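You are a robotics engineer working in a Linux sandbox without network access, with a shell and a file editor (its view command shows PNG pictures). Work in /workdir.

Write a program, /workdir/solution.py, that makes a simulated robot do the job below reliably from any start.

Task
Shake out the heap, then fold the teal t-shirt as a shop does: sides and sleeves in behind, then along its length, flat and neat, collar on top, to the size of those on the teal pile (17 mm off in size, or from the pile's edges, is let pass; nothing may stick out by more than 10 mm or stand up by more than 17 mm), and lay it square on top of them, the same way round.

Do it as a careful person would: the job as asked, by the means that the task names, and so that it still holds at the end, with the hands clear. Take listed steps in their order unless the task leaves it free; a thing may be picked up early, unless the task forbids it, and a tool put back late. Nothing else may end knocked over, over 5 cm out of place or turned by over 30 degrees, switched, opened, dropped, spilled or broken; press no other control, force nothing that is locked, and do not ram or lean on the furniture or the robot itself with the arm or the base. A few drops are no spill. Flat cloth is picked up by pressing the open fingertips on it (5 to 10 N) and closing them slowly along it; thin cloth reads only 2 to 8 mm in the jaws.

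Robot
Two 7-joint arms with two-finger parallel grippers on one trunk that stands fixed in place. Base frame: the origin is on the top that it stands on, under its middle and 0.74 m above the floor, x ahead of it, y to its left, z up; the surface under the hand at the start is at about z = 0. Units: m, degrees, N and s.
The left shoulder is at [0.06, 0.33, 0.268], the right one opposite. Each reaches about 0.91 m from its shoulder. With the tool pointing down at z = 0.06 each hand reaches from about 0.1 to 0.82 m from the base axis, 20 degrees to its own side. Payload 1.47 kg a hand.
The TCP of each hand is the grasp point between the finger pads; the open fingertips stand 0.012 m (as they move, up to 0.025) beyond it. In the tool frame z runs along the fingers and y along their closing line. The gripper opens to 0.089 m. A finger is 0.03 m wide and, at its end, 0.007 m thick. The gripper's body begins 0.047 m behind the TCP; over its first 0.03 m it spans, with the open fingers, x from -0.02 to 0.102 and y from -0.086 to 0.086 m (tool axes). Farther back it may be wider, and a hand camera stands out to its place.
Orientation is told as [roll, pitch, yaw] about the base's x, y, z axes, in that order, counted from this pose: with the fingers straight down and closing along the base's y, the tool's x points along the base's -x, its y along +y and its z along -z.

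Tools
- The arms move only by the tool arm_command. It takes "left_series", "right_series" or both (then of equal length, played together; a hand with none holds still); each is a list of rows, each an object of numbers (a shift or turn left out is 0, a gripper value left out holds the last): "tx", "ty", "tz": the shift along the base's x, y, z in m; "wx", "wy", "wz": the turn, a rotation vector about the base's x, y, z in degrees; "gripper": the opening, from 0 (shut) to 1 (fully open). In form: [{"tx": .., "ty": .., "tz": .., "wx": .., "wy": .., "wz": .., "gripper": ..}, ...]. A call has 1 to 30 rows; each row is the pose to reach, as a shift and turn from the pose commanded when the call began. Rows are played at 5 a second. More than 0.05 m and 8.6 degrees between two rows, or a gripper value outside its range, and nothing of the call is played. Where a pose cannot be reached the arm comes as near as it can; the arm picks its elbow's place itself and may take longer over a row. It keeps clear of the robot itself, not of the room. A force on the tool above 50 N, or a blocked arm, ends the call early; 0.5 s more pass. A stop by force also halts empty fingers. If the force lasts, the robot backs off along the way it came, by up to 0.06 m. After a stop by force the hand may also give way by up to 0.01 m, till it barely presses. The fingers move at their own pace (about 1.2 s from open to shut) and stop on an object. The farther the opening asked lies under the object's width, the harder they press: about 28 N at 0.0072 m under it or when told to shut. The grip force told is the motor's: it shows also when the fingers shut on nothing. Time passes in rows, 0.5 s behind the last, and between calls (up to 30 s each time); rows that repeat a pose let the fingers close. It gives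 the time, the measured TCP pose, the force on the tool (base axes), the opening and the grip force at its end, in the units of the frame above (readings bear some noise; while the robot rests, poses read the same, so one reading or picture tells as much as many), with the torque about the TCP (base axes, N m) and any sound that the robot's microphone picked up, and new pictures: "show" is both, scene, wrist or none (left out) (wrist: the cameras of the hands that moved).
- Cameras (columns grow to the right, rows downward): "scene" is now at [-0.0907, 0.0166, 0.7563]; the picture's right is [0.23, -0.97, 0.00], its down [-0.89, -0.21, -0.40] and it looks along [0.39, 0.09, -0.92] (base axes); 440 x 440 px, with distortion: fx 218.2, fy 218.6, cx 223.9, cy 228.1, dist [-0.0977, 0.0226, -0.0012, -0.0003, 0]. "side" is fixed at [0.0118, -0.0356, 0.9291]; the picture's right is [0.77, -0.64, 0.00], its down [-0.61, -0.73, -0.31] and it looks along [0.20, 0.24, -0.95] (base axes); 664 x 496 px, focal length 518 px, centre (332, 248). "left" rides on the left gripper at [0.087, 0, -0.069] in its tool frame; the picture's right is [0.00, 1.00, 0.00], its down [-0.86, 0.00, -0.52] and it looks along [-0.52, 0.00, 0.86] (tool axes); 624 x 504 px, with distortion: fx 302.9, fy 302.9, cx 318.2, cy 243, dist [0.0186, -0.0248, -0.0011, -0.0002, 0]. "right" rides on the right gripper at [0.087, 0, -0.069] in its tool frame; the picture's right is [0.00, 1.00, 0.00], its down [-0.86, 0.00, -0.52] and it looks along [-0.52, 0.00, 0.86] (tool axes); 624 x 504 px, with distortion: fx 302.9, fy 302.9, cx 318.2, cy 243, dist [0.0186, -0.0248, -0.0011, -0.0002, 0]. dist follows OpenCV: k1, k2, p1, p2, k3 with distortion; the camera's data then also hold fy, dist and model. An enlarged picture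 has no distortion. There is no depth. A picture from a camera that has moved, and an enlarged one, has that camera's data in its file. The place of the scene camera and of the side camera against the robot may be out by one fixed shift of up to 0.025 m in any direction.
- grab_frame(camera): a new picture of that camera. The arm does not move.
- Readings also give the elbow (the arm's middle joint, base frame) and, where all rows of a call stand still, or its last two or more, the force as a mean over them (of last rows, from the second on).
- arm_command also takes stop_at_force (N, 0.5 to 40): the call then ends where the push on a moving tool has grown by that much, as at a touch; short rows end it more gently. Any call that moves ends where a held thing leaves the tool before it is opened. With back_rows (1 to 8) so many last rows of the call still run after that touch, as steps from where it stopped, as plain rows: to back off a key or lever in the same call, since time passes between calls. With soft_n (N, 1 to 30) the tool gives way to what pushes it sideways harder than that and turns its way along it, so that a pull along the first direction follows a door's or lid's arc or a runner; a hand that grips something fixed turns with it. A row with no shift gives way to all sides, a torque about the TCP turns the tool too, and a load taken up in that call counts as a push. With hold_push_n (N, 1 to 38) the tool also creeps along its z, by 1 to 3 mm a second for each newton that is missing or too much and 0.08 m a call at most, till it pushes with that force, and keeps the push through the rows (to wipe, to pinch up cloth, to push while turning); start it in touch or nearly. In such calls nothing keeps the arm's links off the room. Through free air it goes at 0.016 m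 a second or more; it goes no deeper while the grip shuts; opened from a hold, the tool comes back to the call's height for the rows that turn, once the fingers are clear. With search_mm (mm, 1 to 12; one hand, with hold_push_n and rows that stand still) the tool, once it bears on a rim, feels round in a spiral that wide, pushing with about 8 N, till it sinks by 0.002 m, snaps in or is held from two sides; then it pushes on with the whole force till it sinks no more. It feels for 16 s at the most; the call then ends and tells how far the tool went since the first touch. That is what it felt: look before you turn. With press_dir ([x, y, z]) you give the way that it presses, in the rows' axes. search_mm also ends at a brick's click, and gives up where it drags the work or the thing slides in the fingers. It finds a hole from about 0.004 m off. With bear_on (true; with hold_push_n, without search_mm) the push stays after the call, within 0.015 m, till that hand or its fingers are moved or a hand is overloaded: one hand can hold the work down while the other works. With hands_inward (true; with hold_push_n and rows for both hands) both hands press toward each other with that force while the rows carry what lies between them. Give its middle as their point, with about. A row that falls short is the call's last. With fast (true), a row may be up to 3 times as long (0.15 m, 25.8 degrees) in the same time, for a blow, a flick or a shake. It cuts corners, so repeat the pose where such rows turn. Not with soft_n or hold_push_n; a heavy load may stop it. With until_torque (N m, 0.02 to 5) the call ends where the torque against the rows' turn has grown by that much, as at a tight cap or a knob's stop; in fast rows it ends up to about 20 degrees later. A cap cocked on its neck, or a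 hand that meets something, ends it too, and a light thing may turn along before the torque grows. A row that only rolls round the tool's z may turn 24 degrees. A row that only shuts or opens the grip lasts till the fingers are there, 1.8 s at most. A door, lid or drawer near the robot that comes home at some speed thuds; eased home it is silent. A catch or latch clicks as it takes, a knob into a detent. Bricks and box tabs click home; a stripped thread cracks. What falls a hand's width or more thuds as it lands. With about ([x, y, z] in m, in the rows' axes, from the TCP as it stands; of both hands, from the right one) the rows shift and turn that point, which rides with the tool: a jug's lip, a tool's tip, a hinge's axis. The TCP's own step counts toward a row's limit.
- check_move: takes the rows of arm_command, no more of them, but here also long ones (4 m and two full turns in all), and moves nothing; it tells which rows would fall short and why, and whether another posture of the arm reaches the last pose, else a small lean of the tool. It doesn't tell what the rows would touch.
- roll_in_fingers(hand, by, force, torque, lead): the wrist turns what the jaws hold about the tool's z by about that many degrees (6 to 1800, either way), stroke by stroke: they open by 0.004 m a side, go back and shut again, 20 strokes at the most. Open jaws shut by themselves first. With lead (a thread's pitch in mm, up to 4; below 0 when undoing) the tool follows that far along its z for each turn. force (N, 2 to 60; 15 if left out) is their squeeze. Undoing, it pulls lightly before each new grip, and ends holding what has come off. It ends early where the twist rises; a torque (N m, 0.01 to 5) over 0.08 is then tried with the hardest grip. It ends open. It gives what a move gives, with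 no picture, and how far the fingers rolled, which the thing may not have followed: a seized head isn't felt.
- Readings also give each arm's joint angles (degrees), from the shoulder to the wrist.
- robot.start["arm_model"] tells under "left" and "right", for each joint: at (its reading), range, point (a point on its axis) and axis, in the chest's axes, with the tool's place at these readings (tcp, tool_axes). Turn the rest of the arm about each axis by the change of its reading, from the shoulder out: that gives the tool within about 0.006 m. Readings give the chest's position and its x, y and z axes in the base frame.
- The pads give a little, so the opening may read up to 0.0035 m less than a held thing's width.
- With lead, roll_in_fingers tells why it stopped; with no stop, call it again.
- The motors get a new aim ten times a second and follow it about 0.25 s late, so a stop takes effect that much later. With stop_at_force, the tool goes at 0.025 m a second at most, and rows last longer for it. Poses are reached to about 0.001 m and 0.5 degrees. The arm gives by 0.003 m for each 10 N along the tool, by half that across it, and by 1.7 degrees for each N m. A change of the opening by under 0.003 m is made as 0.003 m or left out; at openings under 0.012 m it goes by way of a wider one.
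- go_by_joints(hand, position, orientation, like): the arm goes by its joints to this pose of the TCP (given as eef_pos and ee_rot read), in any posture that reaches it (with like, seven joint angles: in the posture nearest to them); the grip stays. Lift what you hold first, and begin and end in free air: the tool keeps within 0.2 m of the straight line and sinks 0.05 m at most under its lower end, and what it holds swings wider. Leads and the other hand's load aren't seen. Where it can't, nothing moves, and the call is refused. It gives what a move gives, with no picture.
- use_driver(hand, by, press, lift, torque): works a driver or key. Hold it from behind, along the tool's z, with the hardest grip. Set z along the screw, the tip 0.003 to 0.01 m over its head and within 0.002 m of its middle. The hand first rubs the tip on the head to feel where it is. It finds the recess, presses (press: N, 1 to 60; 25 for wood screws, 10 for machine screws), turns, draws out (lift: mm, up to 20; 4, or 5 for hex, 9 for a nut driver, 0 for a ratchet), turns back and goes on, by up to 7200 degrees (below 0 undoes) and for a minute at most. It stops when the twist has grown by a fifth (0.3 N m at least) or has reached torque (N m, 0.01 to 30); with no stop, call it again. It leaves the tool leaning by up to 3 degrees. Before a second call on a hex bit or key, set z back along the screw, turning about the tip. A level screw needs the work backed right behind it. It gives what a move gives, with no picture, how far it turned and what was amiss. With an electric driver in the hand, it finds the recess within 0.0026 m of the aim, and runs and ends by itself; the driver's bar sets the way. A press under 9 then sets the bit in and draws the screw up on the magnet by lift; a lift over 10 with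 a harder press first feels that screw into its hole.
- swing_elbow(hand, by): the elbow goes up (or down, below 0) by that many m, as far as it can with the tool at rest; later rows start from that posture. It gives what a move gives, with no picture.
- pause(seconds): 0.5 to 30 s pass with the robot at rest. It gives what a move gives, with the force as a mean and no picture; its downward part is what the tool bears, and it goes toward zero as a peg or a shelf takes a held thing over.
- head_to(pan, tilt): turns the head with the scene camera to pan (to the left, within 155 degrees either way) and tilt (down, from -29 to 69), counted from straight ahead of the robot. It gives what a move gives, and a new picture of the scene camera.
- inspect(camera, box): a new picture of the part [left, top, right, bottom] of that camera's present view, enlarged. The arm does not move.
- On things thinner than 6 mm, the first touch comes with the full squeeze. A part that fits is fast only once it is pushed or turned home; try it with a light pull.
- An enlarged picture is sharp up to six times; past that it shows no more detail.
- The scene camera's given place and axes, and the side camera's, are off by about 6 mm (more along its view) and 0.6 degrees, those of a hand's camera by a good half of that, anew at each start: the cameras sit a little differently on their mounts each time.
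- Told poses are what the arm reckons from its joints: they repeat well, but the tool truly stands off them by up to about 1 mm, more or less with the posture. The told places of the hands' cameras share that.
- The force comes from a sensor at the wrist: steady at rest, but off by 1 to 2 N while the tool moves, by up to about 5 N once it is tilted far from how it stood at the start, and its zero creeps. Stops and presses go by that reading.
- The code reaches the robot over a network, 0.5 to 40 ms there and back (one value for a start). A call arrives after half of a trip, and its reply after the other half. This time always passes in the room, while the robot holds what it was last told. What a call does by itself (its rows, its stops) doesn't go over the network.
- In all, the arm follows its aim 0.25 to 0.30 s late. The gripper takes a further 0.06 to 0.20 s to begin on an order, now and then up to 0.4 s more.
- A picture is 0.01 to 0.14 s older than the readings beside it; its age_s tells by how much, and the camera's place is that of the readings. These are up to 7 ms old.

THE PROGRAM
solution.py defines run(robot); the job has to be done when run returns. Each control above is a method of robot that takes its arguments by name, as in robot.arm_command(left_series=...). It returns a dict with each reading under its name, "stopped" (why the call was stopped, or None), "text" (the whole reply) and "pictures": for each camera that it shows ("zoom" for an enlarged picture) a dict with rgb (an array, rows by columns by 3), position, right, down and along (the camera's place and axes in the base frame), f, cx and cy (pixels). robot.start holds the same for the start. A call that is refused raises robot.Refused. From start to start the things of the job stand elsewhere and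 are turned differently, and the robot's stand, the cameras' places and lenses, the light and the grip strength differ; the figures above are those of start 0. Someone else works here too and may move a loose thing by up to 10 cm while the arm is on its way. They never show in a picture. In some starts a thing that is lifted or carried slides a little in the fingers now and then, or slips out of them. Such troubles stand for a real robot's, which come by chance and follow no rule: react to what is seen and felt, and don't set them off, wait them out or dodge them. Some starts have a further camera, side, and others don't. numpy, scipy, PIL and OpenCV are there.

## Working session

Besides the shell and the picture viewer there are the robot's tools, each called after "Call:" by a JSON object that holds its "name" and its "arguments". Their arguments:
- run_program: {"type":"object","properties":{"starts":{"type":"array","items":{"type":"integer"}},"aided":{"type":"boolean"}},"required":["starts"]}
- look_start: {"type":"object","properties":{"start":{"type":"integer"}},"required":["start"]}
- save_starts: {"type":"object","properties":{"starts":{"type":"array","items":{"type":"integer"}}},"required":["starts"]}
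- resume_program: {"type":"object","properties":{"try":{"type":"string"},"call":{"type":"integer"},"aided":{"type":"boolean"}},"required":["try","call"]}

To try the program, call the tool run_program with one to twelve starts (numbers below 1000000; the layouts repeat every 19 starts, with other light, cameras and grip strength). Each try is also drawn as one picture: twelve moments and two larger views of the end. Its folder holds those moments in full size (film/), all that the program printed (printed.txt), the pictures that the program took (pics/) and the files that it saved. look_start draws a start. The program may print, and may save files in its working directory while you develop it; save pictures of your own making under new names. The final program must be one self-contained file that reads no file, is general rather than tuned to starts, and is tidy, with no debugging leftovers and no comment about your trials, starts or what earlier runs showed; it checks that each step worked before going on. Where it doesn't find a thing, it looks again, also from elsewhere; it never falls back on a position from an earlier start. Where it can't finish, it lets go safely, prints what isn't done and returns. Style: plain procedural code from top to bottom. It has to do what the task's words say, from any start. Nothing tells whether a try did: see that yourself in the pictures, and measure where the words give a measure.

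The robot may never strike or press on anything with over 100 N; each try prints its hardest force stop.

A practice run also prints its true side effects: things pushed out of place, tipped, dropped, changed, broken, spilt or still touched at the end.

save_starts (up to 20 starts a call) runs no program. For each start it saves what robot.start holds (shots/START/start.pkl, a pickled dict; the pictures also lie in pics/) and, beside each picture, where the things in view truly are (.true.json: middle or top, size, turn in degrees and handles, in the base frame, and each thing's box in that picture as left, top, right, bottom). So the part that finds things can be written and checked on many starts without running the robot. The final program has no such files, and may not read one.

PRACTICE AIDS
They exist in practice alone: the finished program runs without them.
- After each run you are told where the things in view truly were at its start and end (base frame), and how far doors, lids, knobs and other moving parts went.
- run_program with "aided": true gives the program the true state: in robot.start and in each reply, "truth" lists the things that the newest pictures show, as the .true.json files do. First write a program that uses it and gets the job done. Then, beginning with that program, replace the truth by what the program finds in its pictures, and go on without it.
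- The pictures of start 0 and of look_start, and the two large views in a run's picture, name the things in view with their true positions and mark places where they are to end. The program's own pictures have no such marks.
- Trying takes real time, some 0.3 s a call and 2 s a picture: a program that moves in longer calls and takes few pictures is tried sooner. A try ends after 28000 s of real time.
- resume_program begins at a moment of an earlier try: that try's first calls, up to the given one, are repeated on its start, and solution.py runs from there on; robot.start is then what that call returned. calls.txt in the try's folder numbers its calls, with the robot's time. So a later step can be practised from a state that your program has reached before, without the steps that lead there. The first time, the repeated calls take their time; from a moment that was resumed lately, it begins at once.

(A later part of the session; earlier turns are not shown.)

```bash
cd /workdir && sed -n 470,890p src/d_job.py
```

```text
    inward = -sign * left_of(across)
    log('hem', round(norm(corners[0] - corners[1]), 3), np.round(corners, 3).tolist(), 'area', round(area(o), 4))  #dbg
    if abs(norm(corners[0] - corners[1]) - BODY_WIDTH) > 0.05:
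        raise Spoilt('the hem does not lie open')
    spots = [corner + P['hem_in'] * inward - side * 0.02 * across for corner, side in zip(corners, (1, -1))]
    room, ways = share_out([np.array([[*q, 0.002, angle(across), 0, 0]]) for q in spots], orders=[HANDS], spins=[(0.0, 15.0, -15.0)] * 2)
    log('hem room', round(room, 3), {h: np.round(V[0], 3).tolist() for h, V in ways.items()})  #dbg
    if room < 0:
        raise Spoilt('the hem is out of reach')
    pinch(robot, {h: V[0] for h, V in ways.items()}, {h: inward for h in HANDS}, 0.026, push=5.5)
    centre, e = S['place']
    half = norm(spots[0] - spots[1]) / 2
    cams = [S['aim'][h][3] + wrap(angle(e) - angle(inward)) for h in HANDS]
    glide(robot, {h: raised(V, 0.03) for h, V in S['aim'].items()},
          *holding([(centre + s * e, z) for s, z in BY_HEM], sign * e, half + P['taut'], cams, P['speed']), step=0.049)
    tell('laid')  #dbg
    clear = {h: V - np.r_[0.015 * e, 0, 0, 0, 0] for h, V in S['aim'].items()}
    glide(robot, dict(S['aim'], gap=0.02, rows=3), dict(clear, rows=2), {h: raised(V, 0.05) for h, V in clear.items()})
    S['shirt'], S['seen'], S['e'] = footprint(centre, e), None, e


# ---------------------------------------------------------------- folding
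def arc(fold, count, rise, scoop):
    """Stances that take an edge over. At first the fingers lean toward the way they go, by scoop."""
    p, q, along, z = fold
    k = np.linspace(0, 1, count)[:, None]
    u, r = normed(q - p), norm(q - p) / 2
    return np.c_[p + u * r * (1 - np.cos(np.pi * k)), 0.001 + (z - 0.001) * k + rise * r * np.sin(np.pi * k),
                 np.full(count, angle(along)), u * scoop * (1 - k)]


def turn_over(robot, folds, gap=0.03, push=7.0, rise=0.45, scoop=0.0, wipe=(0.025, 0.0), spins=NO_SPINS):
    """Takes one or two edges over, each (from, to, the edge's direction, height to let go at). Tells whether there was room."""
    def wiped(V, onward):
        return V + np.r_[wipe[0] * onward, wipe[1], 0, 0, 0]
    ways = [arc(fold, 5, rise, scoop) for fold in folds]
    room, ways = share_out([np.vstack([V, wiped(V[-1], normed(V[-1, :2] - V[0, :2]))]) for V in ways], spins=spins)
    log('turn over: room', round(room, 3), {h: (np.round(V[0], 3).tolist(), np.round(V[-1], 3).tolist()) for h, V in ways.items()})  #dbg
    if room < -0.003:
        return False
    onward = {h: normed(q - p) for h, (p, q, _, _) in zip(ways, folds)}
    pinch(robot, {h: V[0] for h, V in ways.items()}, onward, gap, push)
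    count = int(max(norm(q - p) for p, q, _, _ in folds) / 0.02) + 4
    rows = {h: np.c_[arc(fold, count, rise, 0)[:, :3], np.linspace(V[0, 3:], V[-1, 3:], count)] for fold, (h, V) in zip(folds, ways.items())}
    legs = [{h: V[i] for h, V in rows.items()} for i in range(1, count)]
    past_slips(robot, *legs)
    tell('over', list(ways))  #dbg
    clear = {h: wiped(V, onward[h]) for h, V in legs[-1].items()}
    past_slips(robot, dict(legs[-1], gap=0.02, rows=3), dict(clear, rows=2), {h: raised(V, 0.05) for h, V in clear.items()})
    return True


def fold_side(robot, o, m, e, out, lines):
    """Folds a side onto the back, on a line that lies so far out from the middle at the hem and at the sleeve."""
    def over(s, t, z, onward=0.0):
        crease = np.interp(s, (0.03, 0.32), lines + P['side_c'])
        return m + s * e + t * out, m + (s + onward) * e + (2 * crease - t) * out, e, z
    for attempt in range(4):
        s, t = (o - m) @ e, (o - m) @ out
        log('side', np.round(lines, 3), np.round([extent(o, m + k * e, out) - np.interp(k, (0.03, 0.32), lines) for k in (0.02, 0.07, 0.13, 0.2, 0.26, 0.32, 0.36)], 3),  #dbg
            'other', np.round([extent(o, m + k * e, -out) for k in (0.02, 0.2, 0.32)], 3))  #dbg
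        if t.max() < lines[1] + 0.035:
            return o
        k = np.argmax(t - 0.3 * np.abs(s - 0.32) * (attempt == 0))
        near = norm(o - o[k]) < 0.02
        sleeve = s[near].mean(), t[near].mean() - P['side_in']
        corner = 0.02 - extent(o, m + (t[s < 0.05].max() - 0.025) * out, -e)
        both = [over(*sleeve, P['sleeve_z']), over(corner, extent(o, m + corner * e, out) - 0.006, 0.008)]
        if attempt or P['one'] or not turn_over(robot, both, spins=CORNER_SPINS, **P['side']):
            if not turn_over(robot, [over(*sleeve, 0.012, P['slant'] * 2 * (sleeve[1] - lines[1]) * (attempt == 0))], **P['side']):
                raise Spoilt('a side is out of reach')
        _, o = see_shirt(robot, 'side', z=0.006)
    raise Spoilt('a side stays out')


def fold_sides(robot):
    pic, o = see_shirt(robot, 'open')
    m, e, width = body_frame(o, S['e'])
    d = left_of(e)
    lengths = [extent(o, m + side * 0.09 * d, e) for side in (1, -1)]
    sleeves = [o[((o - m) @ (side * d + 0.1 * e)).argmax()] for side in (1, -1)]
    log('open', round(angle(e)), np.round(m, 3), 'width', round(width, 3), 'lengths', np.round(lengths, 3), round(((o - m) @ e).max(), 3), 'sleeves', np.round((sleeves - m) @ d, 3), 'area', round(area(o), 4))  #dbg
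    if abs(width - BODY_WIDTH) > 0.025 or min(lengths) < SHOULDER_LENGTH - 0.05:
        raise Spoilt('the shirt does not lie open')
    if sum(map(area, printed(pic, o, 0.003))) > 0.002:
        raise Spoilt('the shirt lies face up')
    neck = np.mean([o[np.argmax(o @ e - (side * (o - m) @ d < 0))] for side in (1, -1)], 0)
    log('neck', np.round((neck - m) @ d, 3))  #dbg
    e = normed(0.3 * e + 0.7 * normed(neck - m))
    d = left_of(e)
    widths = S['pile']['width'] - np.array(P['narrower'])
    o = fold_side(robot, o, m, e, d, widths / 2)
    folded = np.array([np.mean([extent(o, m + s * e, d) for s in places]) for places in ((0.02, 0.04), (0.26, 0.3, 0.34))])
    fold_side(robot, o, m, e, -d, widths - np.clip(folded, widths / 2 - 0.015, widths / 2 + 0.015))
    S['e'] = e


def fold_length(robot):
    _, o = see_shirt(robot, 'strip', z=0.006)
    e = unit(straightest(o, angle(S['e']), 15, both=False))
    d, c = left_of(e), middle(o)
    back, top = extent(o, c, -e, 0.07), ((o - c) @ e).max()
    places = c + np.outer([0.02 - back, -0.08, 0.0, top - 0.14, top - 0.1, top - 0.06], e)
    sides = np.array([[extent(o, p, side * d) for side in (1, -1)] for p in places])
    middles, widths = places + np.outer(sides @ [0.5, -0.5], d), sides.sum(1)
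    log('strip widths', np.round(widths, 3), 'middles', np.round(sides @ [0.5, -0.5], 3), 'length', round(top + back, 3))  #dbg
    if np.abs(widths - S['pile']['width']).max() > 0.05 or top + back < BODY_LENGTH - 0.06:
        raise Spoilt('the sides are not folded in evenly')
    hem, chest = middles[0], middles[3:].mean(0)
    e = normed(chest - hem)
    d = left_of(e)
    line = ((o - hem) @ e).max() - S['pile']['length'] + P['shorter']
    def over(t):
        s = 0.004 - extent(o, hem + t * d, -e, 0.015)
        return hem + s * e + t * d, hem + (2 * line - s - P['len_c']) * e + t * d, d, 0.016
    if not turn_over(robot, [over(side * max(widths[0] / 2 - P['len_in'], 0.066)) for side in (1, -1)], **P['len']):
        raise Spoilt('the hem is out of reach')
    S['shirt'], S['e'] = widened(o[(o - hem) @ e > line], 0.02), e
    if P['rounds'] >= 0:  #dbg
        centre = middle(S['shirt'])  #dbg
        for attempt in range(P['rounds'] + 1):  #dbg
            pics, G, H = relief(robot, viewpoint(ring(centre, 0.16), 0.35, sway=0.035), centre, 0.0, 0.07, 'packet')  #dbg
            spots = bumps(G, H, filled(patches(sample(pics[0], tealness(pics[0]), G, 0.015) > 0.06, G)[0], G), 0.027)  #dbg
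            if len(spots) and attempt < P['rounds']: pat(robot, spots, 0.006, angle(e))  #dbg


# ---------------------------------------------------------------- onto the pile
def packet(o, e):
    """Middle of the fold, direction to the collar, length and width of the folded shirt."""
    e = unit(straightest(o, angle(e), 25))
    d, c = left_of(e), middle(o)
    c = c - (extent(o, c, -e, 0.06) - 0.04) * e
    sides = extent(o, c, d, 0.025), extent(o, c, -d, 0.025)
    fold = c - 0.04 * e + (sides[0] - sides[1]) / 2 * d
    return fold, e, ((o - fold) @ e).max(), np.ptp(o @ d)


# Share of the way to the pile and height as the folded shirt is lifted; way along the pile and height as it is laid; both in its own lengths.
LIFT = np.array([(0, 0), (0, 0.2), (0.02, 0.6), (0.12, 0.95), (0.33, 1.22), (0.66, 1.3)])
LAY = np.array([(1.07, 1.1), (1.07, 0.96), (0.87, 0.76), (0.69, 0.56), (0.5, 0.37), (0.33, 0.21), (0.16, 0.07), (0, 0), (-0.09, 0.02)])


def carrying_way(fold, e, length, centre, up, rough=False):
    """The room and both hands' stances for lifting the folded shirt by its fold and laying it, collar first, on a pile."""
    start = np.r_[fold + P['c_in'] * e, 0.001, angle(e), 0, 0]
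    end = np.r_[centre - (length / 2 - P['bite']) * up, S['pile']['top'] + P['c_z'], angle(e) + wrap(angle(-up) - angle(e)), 0, 0]
    options = []
    for tip in (0, 15, 30) if up[0] < 0 else (0,):
        lay = end + np.c_[LAY[:, :1] * (length - 0.01) * up, LAY[:, 1] * (length - 0.015), np.zeros(len(LAY)),
                          np.maximum(tip, np.clip(1.15 - 1.3 * LAY[:, :1], 0, 1) * P['tip']) * up]
        lift = start + LIFT[:, :1] * (lay[0] - start)
        lift[:, 2] = start[2] + LIFT[:, 1] * length
        way = np.vstack([lift, lay])[[0, 3, 6, 10, 14] if rough else slice(None)]
        half = P['c_half'] + P['c_taut'] * (way[:, 2:3] > 0.01)
        ways = [way + np.c_[side * S['sign'] * half * unit(way[:, 3] + 90), np.tile([0, 90.0, 0, 0], (len(way), 1))] for side in (1, -1)]
        room, ways = share_out(ways, keep=12 if rough else 30, orders=[HANDS], leans=STEADY_LEAN if rough else SLOW_LEAN)
        options.append((room - 1e-4 * tip, room, ways))
    return max(options, key=lambda option: option[0])[1:]


def slide(centre, heading, goal, turn, count):
    """Places and headings of a thing that slides on an arc to a goal while it turns evenly."""
    f = np.linspace(0, 1, count)
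    turn = np.asarray(turn, float)[..., None] + 1e-3
    chord = (goal - centre) @ [1, 1j]
    way = (np.exp(1j * np.radians(turn) * f) - 1) / (np.exp(1j * np.radians(turn)) - 1) * chord[..., None]
    return centre + np.stack([way.real, way.imag], -1), heading + turn * f


RIM = np.array([(a, b) for a in (-0.5, -0.25, 0, 0.25, 0.5) for b in (-0.5, -0.25, 0, 0.25, 0.5) if 0.5 in (abs(a), abs(b))])


def sliding_room(centres, headings, shirt):
    """The least room that the pile has on ways over the table, beside the folded shirt's middle."""
    up = unit(headings)[..., None, :]
    rim = centres[..., None, :] + RIM[:, :1] * S['pile']['length'] * up + RIM[:, 1:] * S['pile']['width'] * left_of(up)
    return np.minimum(obstacles(rim) + 0.02, norm(rim - shirt) - 0.15).min(-1)


# Where the open fingers push the pile, along and across it: astride a corner, or on an edge.
# With the shirt on top they keep off the corners of its thick end.
SIDES = ((1, 0), (-1, 0), (0, 1), (0, -1), (1, 1), (1, -1), (-1, 1), (-1, -1))
LADEN_SIDES = SIDES[:6]


def steering(side, start, goal, turn):
    """For pushes at one side: their direction and the fingers' place on the pile, and how far (degrees) they are from slipping."""
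    (centre, heading), corner = start, all(side)
    n = -normed(np.array(side, float))
    spot = np.array(side) * [S['pile']['length'] / 2, S['pile']['width'] / 2] + corner * FULL / 2 * n
    course = unit(angle(goal - centre) - heading - turn / 2)
    skew = np.abs(wrap(angle(course) - angle(n)))
    lever = dot(left_of(spot + corner * FULL / 2 * n), course) - 0.0064 * np.radians(turn) / (norm(goal - centre) + 1e-6)
    margin = np.minimum((35 if corner else 20) - skew, 500 * ((0.03 if corner else 0.06) - np.abs(lever)))
    return n, spot + np.clip(lever, -0.035, 0.035)[..., None] * left_of(n) * (not corner), margin


def pushing_way(sides, start, goal, turn):
    """The room, the hand and its stances for pushing the pile to a goal by its lowest shirt, with the fingertips just off the table."""
    centres, headings = slide(*start, goal, turn, 9)
    options = [(-1.0, -1.0, None, None)]
    for side in sides:
        n, spot, margin = steering(side, start, goal, turn)
        u = unit(headings + angle(n))
        for h, lean, cam in itertools.product(HANDS, (10.0, 6.0), (180.0, 0.0)) if margin > -6 else ():
            c, s = unit(lean)
            tips = centres + spot[0] * unit(headings) + spot[1] * unit(headings + 90) - (0.03 * c - 0.0125 * s) * u
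            V = np.c_[tips, np.full(len(u), 0.003 - 0.0125 * c), headings, lean * u]
            V[:, 3] += stance(h, tips[0], 0, angle(u[0]) + cam)[3] - headings[0]
            V = np.vstack([V[0] - np.r_[0.035 * u[0], 0, 0, 0, 0], V])
            room = min(slack_alone(h, np.vstack([V, raised(V[[0, -1]], 0.11)])).min(), off_clutter(V[:, :2]).min() - 0.04, 0.002 * margin + 0.007)
            options.append((min(room, ENOUGH) + 3e-4 * min(margin, 15) + 2e-4 * lean + 2e-5 * cam, room, h, V))
    return max(options, key=lambda option: option[0])[1:]


def pile_pose():
    return S['pile']['centre'], angle(S['pile']['up'])


def free_slides(around, shirt):
    """Places near a spot, and turns, to which the pile can slide without meeting anything."""
    places = grid(around, 0.4, 0.02).reshape(-1, 2)
    places = places[(on_table(places) > 0.1) & (np.min([norm(places - base) for base in BASE.values()], 0) < 0.6)]
    turns = np.arange(-70.0, 71.0, 10.0)
    places, turns = np.repeat(places, len(turns), 0), np.tile(turns, len(places))
    rooms = sliding_room(*slide(*pile_pose(), places, turns, 7), shirt)
    free = rooms.min(1) > np.minimum(np.minimum(rooms[:, 0], rooms[:, -1]) - 0.003, 0.015)
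    return places[free], turns[free], rooms[free, -1]


def landing(fold, e, length):
    """The nearest place, and the turn, at which both hands can lay the shirt on the pile, and from which it can be pushed back."""
    start = centre, heading = pile_pose()
    best = carrying_way(fold, e, length, centre, unit(heading))[0] + 0.012, centre, 0.0
    if best[0] > 0.016:
        return best[1:]
    places, turns, rooms = free_slides(centre, fold + length / 2 * e)
    reach = np.array([norm(places + k * length / 2 * unit(heading + turns) - base) for k in (1, -1) for base in BASE.values()])
    back = np.max([steering(side, (places, heading + turns), centre, -turns)[2] for side in LADEN_SIDES], 0)
    fit = (rooms > 0.015) & (reach.max(0) < 0.82) & (reach.min(0) > 0.17) & (back > 0)
    efforts = 0.06 * norm(places - centre) + 1e-4 * np.abs(turns) - 3e-4 * np.minimum(back, 8)
    for k in np.flatnonzero(fit)[np.argsort(efforts[fit])]:
        if 0.02 - efforts[k] < best[0]:
            break
        room = pushing_way(SIDES, start, places[k], turns[k])[0]
        if room > 0.002:
            room = min(room, pushing_way(LADEN_SIDES, (places[k], heading + turns[k]), centre, -turns[k])[0])
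            score = min(carrying_way(fold, e, length, places[k], unit(heading + turns[k]), True)[0], room + 0.008, 0.02) - efforts[k]
            best = max(best, (score, places[k], turns[k]), key=lambda option: option[0])
    return best[1:]


def push_pile(robot, sides, goal, turn):
    """Pushes the pile toward a goal with the open fingers, easing off where it resists, and looks where it has come to lie."""
    room, h, way = pushing_way(sides, pile_pose(), goal, turn)
    log('push', h, round(room, 3), np.round(goal, 3), round(turn), np.round(way[1], 3).tolist(), S['last']['time'])  #dbg
    S.setdefault('home', pile_pose())
    travel(robot, {h: raised(way[0], 0.11), OTHER[h]: resting(OTHER[h])}, FULL)
    glide(robot, {h: raised(way[0], 0.05)})
    for _ in range(4):
        try:
            past_slips(robot, *[{h: V, 'step': 0.02} for V in way], stop_at_force=10.0)
            break
        except Halt:
            if S['aim'][h][2] > way[0, 2] + 0.005:
                break
            way = raised(way[min(norm(way[:, :2] - S['aim'][h][:2]).argmin() + 1, len(way) - 1):], 0.0005)
            glide(robot, {h: S['aim'][h] - np.r_[0.005 * normed(way[0, 4:]), 0, 0, 0, 0]})
    clear = S['aim'][h] - np.r_[0.015 * normed(way[-1, 4:]), 0, 0, 0, 0]
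    ahead = S['aim'][h][:2] + 0.13 * normed(S['aim'][h][4:])
    past_slips(robot, {h: clear}, {h: raised(clear, 0.11)})
    S['pile'] = find_pile(robot, [ahead])


def fetch_pile(robot):
    """Brings the pile within reach of both hands, if it is not."""
    _, o = see_shirt(robot, 'packet', z=0.012)
    fold, e, length, width = packet(o, S['e'])
    log('packet', round(length, 3), round(width, 3), 'fill', round(area(o) / length / width, 3), round(angle(e), 1))  #dbg
    if abs(length - S['pile']['length']) > 0.05 or abs(width - S['pile']['width']) > 0.06:
        raise Spoilt('the folded shirt is not of the pile\'s size')
    S['pile'], S['packet'] = find_pile(robot, [S['pile']['centre']]), (fold, e, length)
    for _ in range(4):
        goal, turn = landing(fold, e, length)
        if norm(goal - S['pile']['centre']) == 0 and turn == 0:
            return gauge_pile(robot)
        push_pile(robot, SIDES, goal, turn)
    raise Halt('the pile does not come within reach')


def carry(robot):
    """Lifts the folded shirt by its fold and lays it on the pile, collar first, which turns it face up."""
    fold, e, length = S['packet']
    room, ways = carrying_way(fold, e, length, S['pile']['centre'], S['pile']['up'])
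    log('carry', round(room, 3), {h: (np.round(V[0], 3).tolist(), np.round(V[-1], 3).tolist()) for h, V in ways.items()})  #dbg
    legs = [dict(zip(ways, pair)) for pair in zip(*ways.values())]
    pinch(robot, legs[0], {h: e for h in HANDS}, P['cgap'], push=P['cpush'], least=0.0045)
    glide(robot, *legs[1:-len(LAY)], step=0.035, turn=7.0)
    past_slips(robot, *legs[-len(LAY):-1], step=0.03)
    tell('down')  #dbg
    closeup(robot, 'left', 'down')  #dbg
    past_slips(robot, dict(legs[-2], gap=0.03, rows=4), dict(legs[-1], rows=3), {h: raised(V, HOVER) for h, V in legs[-1].items()})


def put_back(robot):
    """Pushes the pile back to where it lay."""
    for _ in range(4):
        (home, home_heading), (centre, heading) = S.get('home', pile_pose()), pile_pose()
        def astray(places, headings):
            return np.hypot(norm(places - home), 0.0015 * wrap(headings - home_heading))
        log('astray', round(astray(centre, heading), 3), np.round(centre - home, 3), round(wrap(heading - home_heading)))  #dbg
        if astray(centre, heading) < 0.028:
            return
        places, turns, rooms = free_slides(home, [9.0, 9.0])
        margins = np.max([steering(side, pile_pose(), places, turns)[2] for side in LADEN_SIDES], 0)
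        misses = astray(places, heading + turns) - 0.0015 * np.minimum(margins, 8)
        fit = (margins > -2) & (rooms > min(sliding_room(home, home_heading, [9.0, 9.0]) - 0.01, 0.01))
        for k in np.flatnonzero(fit)[np.argsort(misses[fit])][:300]:
            if pushing_way(LADEN_SIDES, pile_pose(), places[k], turns[k])[0] > 0.002:
                push_pile(robot, LADEN_SIDES, places[k], turns[k])
                break
    raise Halt('the pile is not back in its place')


def on_top(way):
    """The hand and its stances for following a way over the folded shirt, leaning as little as may be."""
    room, ways = share_out([way], spins=[(0.0, 90.0)], leans=STEADY_LEAN)
    if room < 0:
        raise Halt('the pile is out of reach')
    return next(iter(ways.items()))


def bumps(G, H, cloth, limit):
    """The places where cloth stands higher than a limit, the highest first."""
    H = blur(H, 5) * ~grown(~cloth, 25)
    spots = []
    while H.max() > limit and len(spots) < 9:
        spots.append(G[np.unravel_index(H.argmax(), H.shape)])
        H[norm(G - spots[-1]) < 0.04] = 0
    return np.array(spots)


def pat(robot, points, z, along):
    """Presses the cloth down at these places, as deep as takes a light push at the first."""
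    h, spots = on_top(np.array([[*p, z, along, 0, 0] for p in points]))
    travel(robot, {h: raised(spots[0], 0.07), OTHER[h]: resting(OTHER[h])}, P['pat_gap'])
    S['seen'] = None
    press(robot, {h: spots[0]}, P['pat_push'], 2.5)
    spots[:, 2] = S['aim'][h][2]
    legs = [leg for V in spots for leg in ({h: raised(V, 0.065)}, {h: raised(V, 0.02)}, {h: V, 'rows': 2}, {h: raised(V, 0.065)})]
    past_slips(robot, *legs[3:])


def nudge(robot, centre, heading, goal, goal_heading):
    """Slides the shirt on the pile under a light push of the open fingers."""
    z = S['pile']['top'] + 0.016
    h, way = on_top(np.array([[*centre, z, heading + 90, 0, 0], [*goal, z, heading + 90 + wrap(goal_heading - heading), 0, 0]]))
    travel(robot, {h: raised(way[0], 0.07), OTHER[h]: resting(OTHER[h])}, 0.075)
    press(robot, {h: way[0]}, P['nudge'], 1.3)
    end = raised(way[1], S['aim'][h][2] - z)
    past_slips(robot, {h: end, 'step': 0.006, 'rows': 3}, {h: end, 'rows': 2})
    tell('nudged', [h])  #dbg
    past_slips(robot, {h: raised(end, 0.07), 'step': 0.025})


def see_laid(robot):
    """Middle and heading of the shirt on the pile, how far it hangs over at most, and its bumps."""
    pile, length = S['pile'], S['packet'][2] + P['ears']
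    pics, G, H = relief(robot, pile['view'], pile['centre'], pile['top'], pile['top'] + 0.07, 'piled')
    found = patches(np.all([sample(pic, tealness(pic), G, pile['top'] + 0.012) > 0.06 for pic in pics], 0), G)
    cloth = filled(found[0], G) if found else np.zeros(H.shape, bool)
    thick = patches(opened(cloth & (H > pile['top'] + 0.016), 15), G, 0.02)
    if not thick:
        raise Spoilt('the shirt does not lie on the pile')
    o, c = thick[0], middle(thick[0])
    up = unit(straightest(o[(o - c) @ pile['up'] < 0.06], angle(pile['up']), 25))
    d = left_of(up)
    sides = np.mean([[extent(o, c + s * up, side * d) for side in (1, -1)] for s in (-0.06, -0.03, 0.0, 0.03)], 0)
    back = np.mean([extent(o, c + t * d, -up) for t in (-0.06, -0.03, 0.0, 0.03, 0.06)])
    centre = c + (sides[0] - sides[1]) / 2 * d + (length / 2 - back) * up
    outline(pics[0], G, H, cloth, centre, up, length, sides.sum(), found[0])  #dbg
    return centre, angle(up), off_pile(found[0]).max(), bumps(G, H, cloth, pile['top'] + P['flat'])


def neaten(robot):
    """Pats the shirt flat and slides it till it lies square on the pile."""
    for attempt in range(6):
        centre, heading, overhang, spots = see_laid(robot)
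        goal, goal_heading = pile_pose()
        askew = norm(centre - goal) + 0.0012 * abs(wrap(heading - goal_heading))
        log('laid: off', np.round((centre - goal) @ np.c_[S['pile']['up'], left_of(S['pile']['up'])], 3), round(wrap(heading - goal_heading), 1), 'overhang', round(overhang, 3), 'bumps', len(spots), S['last']['time'])  #dbg
        if attempt < 5 and askew > (0.007 if attempt < 3 else 0.01):
            nudge(robot, centre, heading, goal, goal_heading)
        elif attempt < 4 and len(spots):
            pat(robot, spots, S['pile']['top'] + 0.014, heading)
        else:
            break
    S['top'] = S['pile']['top'] + 0.024


def work(robot):
    S.update(aim={}, model=robot.start['arm_model'], chest=robot.start['chest position'], edges=[], seen=None, drift=dict.fromkeys(HANDS, 0.0))
    take_reading(robot.start, HANDS)
    survey(robot)
    S['place'] = work_place()
    steps = [spread, lay_by_hem, fold_sides, fold_length, fetch_pile, carry, neaten, put_back]
    k = failures = 0
    while k < len(steps) and failures < P['tries']:
        try:
            log('==', steps[k].__name__, S['last']['time'])  #dbg
            steps[k](robot)
            k += 1
        except (Halt, Spoilt) as why:
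            log('!!', type(why).__name__, str(why)[:80])  #dbg
            failures += 1
            S['seen'] = None
            if isinstance(why, Halt):
                let_go(robot)
            else:
                k = 0
    travel(robot, {h: resting(h) for h in HANDS}, FULL)
```

```bash
cd /workdir && cat dev/e8.py
```

```text
import sys,glob,numpy as np,cv2,re,pickle,time
sys.path.insert(0,'dev'); import geo
g={}; exec(open('solution.py').read(),g); globals().update(g)
def mount_error(pic,p,R,gap):
    k=np.linspace(0,1,12)[:,None]
    edges=np.vstack([[-0.011,0,0.012]+k*[0.022,0,0],[0.015,0,0.006]+k*[0,0,-0.028]])
    rim=np.vstack([edges+[0,side*gap/2,0] for side in(1,-1)])
    light=blur(np.log(pic['rgb'].mean(2)+10),1.0)
    slope=np.clip(np.roll(light,-2,1)-np.roll(light,2,1),-0.5,0.5)
    best=np.zeros(3)
    for span,step in((0.014,0.001),(0.001,0.0002)):
        a=np.arange(-span,span+step/2,step)
        shifts=best+np.stack(np.meshgrid(a,a,a),-1).reshape(-1,3)
        uv=project(pic,p+(rim-shifts[:,None])@R.T).astype(np.float32)
        score=(cv2.remap(slope,uv[...,0],uv[...,1],cv2.INTER_LINEAR)*-np.sign(rim[:,1])).mean(1)
        best=shifts[score.argmax()]
    return best,score.max()
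if __name__=='__main__':
  A=[];ims=[]
  for k in range(19):
    st=pickle.load(open(f'shots/{k}/start.pkl','rb')); S['last']=st; row=[]
    for h in HANDS:
        p,R=measured(h); pic=st['pictures'][h]; t=time.time()
        b,s=mount_error(pic,p,R,st[h+'_finger_gap']); A.append(b); row+=[np.round(b*1000,1),round(float(s),2),round(float(b@CAMERA_AXES[2])*1000,1)]
    print(k,*row,round(time.time()-t,2))
  print(np.mean(A,0),np.std(A,0))
```

```bash
cd /workdir && ls runs | tail -12; for k in runs/032_start*; do echo "--- $k"; grep -E "^(==|!!|laid: off|   laid width|packet|gauged|astray|push|relief p|strip)" $k/log.txt | cut -c1-190; done
```

```text
031_start19
031_start20
031_start21
031_start24
031_start35
032_start0
032_start12
032_start2
032_start3
032_start8
032_start9
033_start9
--- runs/032_start0
relief pile median 0.039 p95 0.049 p99.5 0.083
gauged {'centre': [0.13, 0.543], 'up': [0.97, -0.243], 'length': 0.227, 'width': 0.194, 'top': 0.038} -14.1
== spread 17.3
== lay_by_hem 80.7
== fold_sides 109.1
== fold_length 154.8
strip widths [0.184 0.186 0.182 0.182 0.184 0.188] middles [-0.    -0.     0.002  0.    -0.    -0.   ] length 0.435
relief packet median 0.033 p95 0.039 p99.5 0.042
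== fetch_pile 185.8
packet 0.214 0.19 fill 0.937 -178.4
push left 0.021 [0.429 0.346] 0 [0.051, 0.654, -0.009, 120.923, 5.139, -8.579] 195.1
relief pile median 0.039 p95 0.045 p99.5 0.049
gauged {'centre': [0.421, 0.348], 'up': [0.967, -0.256], 'length': 0.226, 'width': 0.185, 'top': 0.039} -14.8
== carry 230.5
== neaten 254.2
relief piled median 0.033 p95 0.042 p99.5 0.044
   laid width 0.188 union [0.12  0.125 0.107 0.096]
laid: off [-0.014  0.005] 8.0 overhang 0.015 bumps 9 264.4
relief piled median 0.030 p95 0.040 p99.5 0.047
   laid width 0.182 union [0.122 0.121 0.102 0.098]
laid: off [-0.005 -0.001] 1.0 overhang 0.009 bumps 8 279.7
relief piled median 0.027 p95 0.033 p99.5 0.036
   laid width 0.184 union [0.121 0.122 0.104 0.099]
laid: off [-0.002 -0.001] 1.0 overhang 0.011 bumps 1 304.2
relief piled median 0.030 p95 0.036 p99.5 0.039
   laid width 0.184 union [0.122 0.123 0.104 0.099]
laid: off [-0.008  0.003] 8.0 overhang 0.011 bumps 6 315.6
relief piled median 0.029 p95 0.037 p99.5 0.040
   laid width 0.183 union [0.122 0.121 0.103 0.101]
laid: off [-0.    -0.003] -2.0 overhang 0.01 bumps 9 331.2
== put_back 331.2
astray 0.353 [ 0.292 -0.198] -1
push left 0.008 [0.129 0.546] 0 [0.548, 0.278, -0.009, -14.817, -9.667, 2.557] 331.2
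astray 0.037 [-0.016 -0.027] 13
push left 0.01 [0.089 0.526] 0 [0.263, 0.481, -0.009, -1.464, -9.997, 0.255] 362.8
astray 0.056 [-0.042 -0.027] 16
push left 0.003 [0.129 0.526] -20 [-0.065, 0.528, -0.009, 182.115, 9.993, 0.369] 376.2
astray 0.038 [-0.023 -0.03 ] 2
push left 0.007 [0.129 0.506] 0 [-0.036, 0.569, -0.009, 167.522, 9.764, -2.161] 394.2
!! Halt the pile is not back in its place
--- runs/032_start12
relief pile median 0.034 p95 0.039 p99.5 0.089
gauged {'centre': [0.134, 0.533], 'up': [1.0, 0.015], 'length': 0.226, 'width': 0.192, 'top': 0.033} 0.9
== spread 17.3
== lay_by_hem 75.4
== fold_sides 104.4
== fold_length 146.8
strip widths [0.162 0.17  0.176 0.176 0.18  0.182] middles [-0.008 -0.002  0.001  0.002  0.003  0.005] length 0.429
relief packet median 0.030 p95 0.041 p99.5 0.043
== fetch_pile 175.2
packet 0.21 0.185 fill 0.915 -179.5
push left 0.016 [0.397 0.392] -30 [0.032, 0.614, -0.009, 136.378, 7.239, -6.899] 189.8
relief pile median 0.034 p95 0.039 p99.5 0.041
gauged {'centre': [0.395, 0.402], 'up': [0.912, -0.41], 'length': 0.226, 'width': 0.185, 'top': 0.034} -24.2
== carry 220.7
== neaten 241.8
relief piled median 0.034 p95 0.044 p99.5 0.045
   laid width 0.189 union [0.114 0.124 0.101 0.097]
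laid: off [-0.013  0.001] -2.5 overhang 0.011 bumps 9 250.3
relief piled median 0.033 p95 0.042 p99.5 0.044
   laid width 0.186 union [0.12  0.121 0.102 0.097]
laid: off [-0.008  0.001] -3.5 overhang 0.009 bumps 9 263.7
relief piled median 0.030 p95 0.040 p99.5 0.047
   laid width 0.185 union [0.121 0.119 0.102 0.096]
laid: off [-0.004  0.001] -3.5 overhang 0.01 bumps 9 277.2
relief piled median 0.032 p95 0.042 p99.5 0.049
   laid width 0.185 union [0.122 0.118 0.102 0.095]
laid: off [-0.002  0.001] -2.5 overhang 0.01 bumps 9 292.2
relief piled median 0.029 p95 0.034 p99.5 0.037
   laid width 0.187 union [0.123 0.121 0.102 0.097]
laid: off [-0.009  0.   ] -2.0 overhang 0.01 bumps 5 319.3
relief piled median 0.030 p95 0.036 p99.5 0.040
   laid width 0.186 union [0.123 0.118 0.102 0.096]
laid: off [-0.007  0.002] 6.5 overhang 0.01 bumps 7 332.7
== put_back 332.7
astray 0.292 [ 0.258 -0.13 ] -26
push left 0.022 [0.137 0.532] 20 [0.516, 0.329, -0.009, -24.179, -9.123, 4.096] 332.7
astray 0.01 [-0.004 -0.008] 2
--- runs/032_start2
relief pile median 0.047 p95 0.052 p99.5 0.054
gauged {'centre': [0.223, -0.098], 'up': [-0.868, 0.496], 'length': 0.227, 'width': 0.185, 'top': 0.047} 150.2
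== spread 20.6
== lay_by_hem 60.8
== fold_sides 91.7
== fold_length 145.8
strip widths [0.167 0.174 0.173 0.174 0.175 0.181] middles [0.004 0.006 0.005 0.004 0.005 0.002] length 0.442
relief packet median 0.041 p95 0.047 p99.5 0.048
== fetch_pile 169.4
packet 0.221 0.186 fill 0.912 -7.7
relief pile median 0.045 p95 0.051 p99.5 0.052
gauged {'centre': [0.223, -0.097], 'up': [-0.869, 0.495], 'length': 0.23, 'width': 0.186, 'top': 0.045} 150.3
== carry 178.8
== neaten 201.9
relief piled median 0.035 p95 0.048 p99.5 0.050
   laid width 0.182 union [0.105 0.124 0.102 0.092]
laid: off [-0.009  0.005] 2.0 overhang 0.009 bumps 9 207.4
relief piled median 0.033 p95 0.043 p99.5 0.043
   laid width 0.181 union [0.114 0.119 0.1   0.095]
laid: off [-0.005  0.003] 1.0 overhang 0.007 bumps 8 231.5
relief piled median 0.031 p95 0.039 p99.5 0.042
   laid width 0.182 union [0.114 0.121 0.097 0.095]
laid: off [-0.007  0.003] 2.5 overhang 0.006 bumps 6 257.2
relief piled median 0.031 p95 0.039 p99.5 0.042
   laid width 0.181 union [0.117 0.119 0.096 0.095]
laid: off [-0.005  0.002] 2.5 overhang 0.005 bumps 6 280.5
relief piled median 0.031 p95 0.038 p99.5 0.041
   laid width 0.182 union [0.117 0.12  0.095 0.096]
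laid: off [-0.006  0.002] 2.5 overhang 0.005 bumps 5 300.8
== put_back 300.8
astray 0.0 [0. 0.] 0
--- runs/032_start3
relief pile median 0.043 p95 0.048 p99.5 0.051
gauged {'centre': [0.09, 0.514], 'up': [0.998, -0.061], 'length': 0.233, 'width': 0.193, 'top': 0.042} -3.5
== spread 18.3
== lay_by_hem 101.3
== fold_sides 123.8
== fold_length 171.6
strip widths [0.172 0.172 0.172 0.168 0.168 0.17 ] middles [ 0.002  0.003  0.003  0.001  0.001 -0.003] length 0.436
relief packet median 0.039 p95 0.049 p99.5 0.051
relief packet median 0.033 p95 0.041 p99.5 0.042
== fetch_pile 229.3
packet 0.226 0.178 fill 0.936 -179.7
push left 0.011 [0.374 0.316] -40 [-0.004, 0.608, -0.009, 131.562, 6.634, -7.482] 241.6
push right 0.017 [0.377 0.327] 20 [0.246, 0.222, -0.009, 31.607, 8.517, 5.241] 273.7
relief pile median 0.045 p95 0.051 p99.5 0.052
gauged {'centre': [0.363, 0.33], 'up': [0.829, -0.559], 'length': 0.23, 'width': 0.186, 'top': 0.045} -34.0
== carry 298.2
!! Halt an arm was stopped
--- runs/032_start8
relief pile median 0.041 p95 0.045 p99.5 0.047
gauged {'centre': [0.255, -0.043], 'up': [-0.497, 0.868], 'length': 0.227, 'width': 0.186, 'top': 0.041} 119.8
== spread 20.1
== lay_by_hem 58.3
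== fold_sides 88.0
== fold_length 152.0
strip widths [0.162 0.186 0.188 0.186 0.19  0.189] middles [-0.003  0.008  0.011  0.011  0.01   0.009] length 0.431
relief packet median 0.033 p95 0.042 p99.5 0.047
== fetch_pile 173.3
packet 0.216 0.197 fill 0.894 -21.2
relief pile median 0.039 p95 0.045 p99.5 0.047
gauged {'centre': [0.256, -0.043], 'up': [-0.499, 0.867], 'length': 0.231, 'width': 0.187, 'top': 0.038} 119.9
== carry 182.7
== neaten 206.0
relief piled median 0.031 p95 0.045 p99.5 0.056
   laid width 0.201 union [0.106 0.137 0.116 0.095]
laid: off [-0.02   0.013] -3.5 overhang 0.023 bumps 9 221.9
relief piled median 0.031 p95 0.046 p99.5 0.051
   laid width 0.195 union [0.109 0.133 0.115 0.094]
laid: off [-0.012  0.011] -4.0 overhang 0.021 bumps 9 247.2
!! Halt the way is not free
--- runs/032_start9
relief pile median 0.042 p95 0.048 p99.5 0.073
gauged {'centre': [0.147, 0.541], 'up': [0.944, 0.33], 'length': 0.229, 'width': 0.189, 'top': 0.042} 19.3
== spread 20.4
== lay_by_hem 76.5
== fold_sides 106.4
== fold_length 147.6
strip widths [0.17  0.178 0.18  0.178 0.178 0.174] middles [-0.001 -0.001  0.001  0.001 -0.    -0.001] length 0.444
relief packet median 0.034 p95 0.048 p99.5 0.051
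== fetch_pile 174.8
packet 0.22 0.183 fill 0.92 -178.4
push left 0.017 [0.468 0.344] -40 [0.021, 0.588, -0.009, 154.577, 9.032, -4.293] 187.0
push left 0.016 [0.469 0.335] -10 [0.521, 0.467, -0.009, 79.711, -1.786, -9.839] 218.0
relief pile median 0.045 p95 0.049 p99.5 0.051
gauged {'centre': [0.465, 0.335], 'up': [0.942, -0.336], 'length': 0.226, 'width': 0.184, 'top': 0.043} -19.7
== carry 234.2
== neaten 259.3
relief piled median 0.035 p95 0.046 p99.5 0.048
   laid width 0.184 union [0.121 0.119 0.098 0.092]
laid: off [-0.003  0.001] 0.5 overhang 0.007 bumps 9 266.3
relief piled median 0.030 p95 0.039 p99.5 0.042
   laid width 0.183 union [0.125 0.121 0.097 0.093]
laid: off [-0.005 -0.   ] -0.5 overhang 0.012 bumps 7 290.8
relief piled median 0.030 p95 0.039 p99.5 0.041
   laid width 0.182 union [0.125 0.122 0.097 0.093]
laid: off [-0.006 -0.001] -0.5 overhang 0.012 bumps 6 311.5
relief piled median 0.028 p95 0.036 p99.5 0.039
   laid width 0.183 union [0.125 0.121 0.097 0.094]
laid: off [-0.005 -0.001] -0.5 overhang 0.012 bumps 4 330.6
relief piled median 0.030 p95 0.038 p99.5 0.039
   laid width 0.183 union [0.125 0.121 0.097 0.094]
laid: off [-0.005 -0.001] -0.5 overhang 0.012 bumps 5 344.9
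== put_back 344.9
astray 0.384 [ 0.317 -0.209] -39
push left 0.028 [0.148 0.544] 40 [0.534, 0.226, -0.009, -64.66, -4.28, 9.038] 344.9
astray 0.031 [-0.015  0.028] 0
push left 0.03 [0.148 0.544] 0 [0.077, 0.687, -0.009, 109.335, 3.311, -9.436] 375.8
astray 0.029 [-0.013  0.026] -1
push left 0.029 [0.148 0.544] 0 [0.082, 0.683, -0.009, 108.112, 3.109, -9.505] 391.8
astray 0.027 [-0.012  0.024] -1
```

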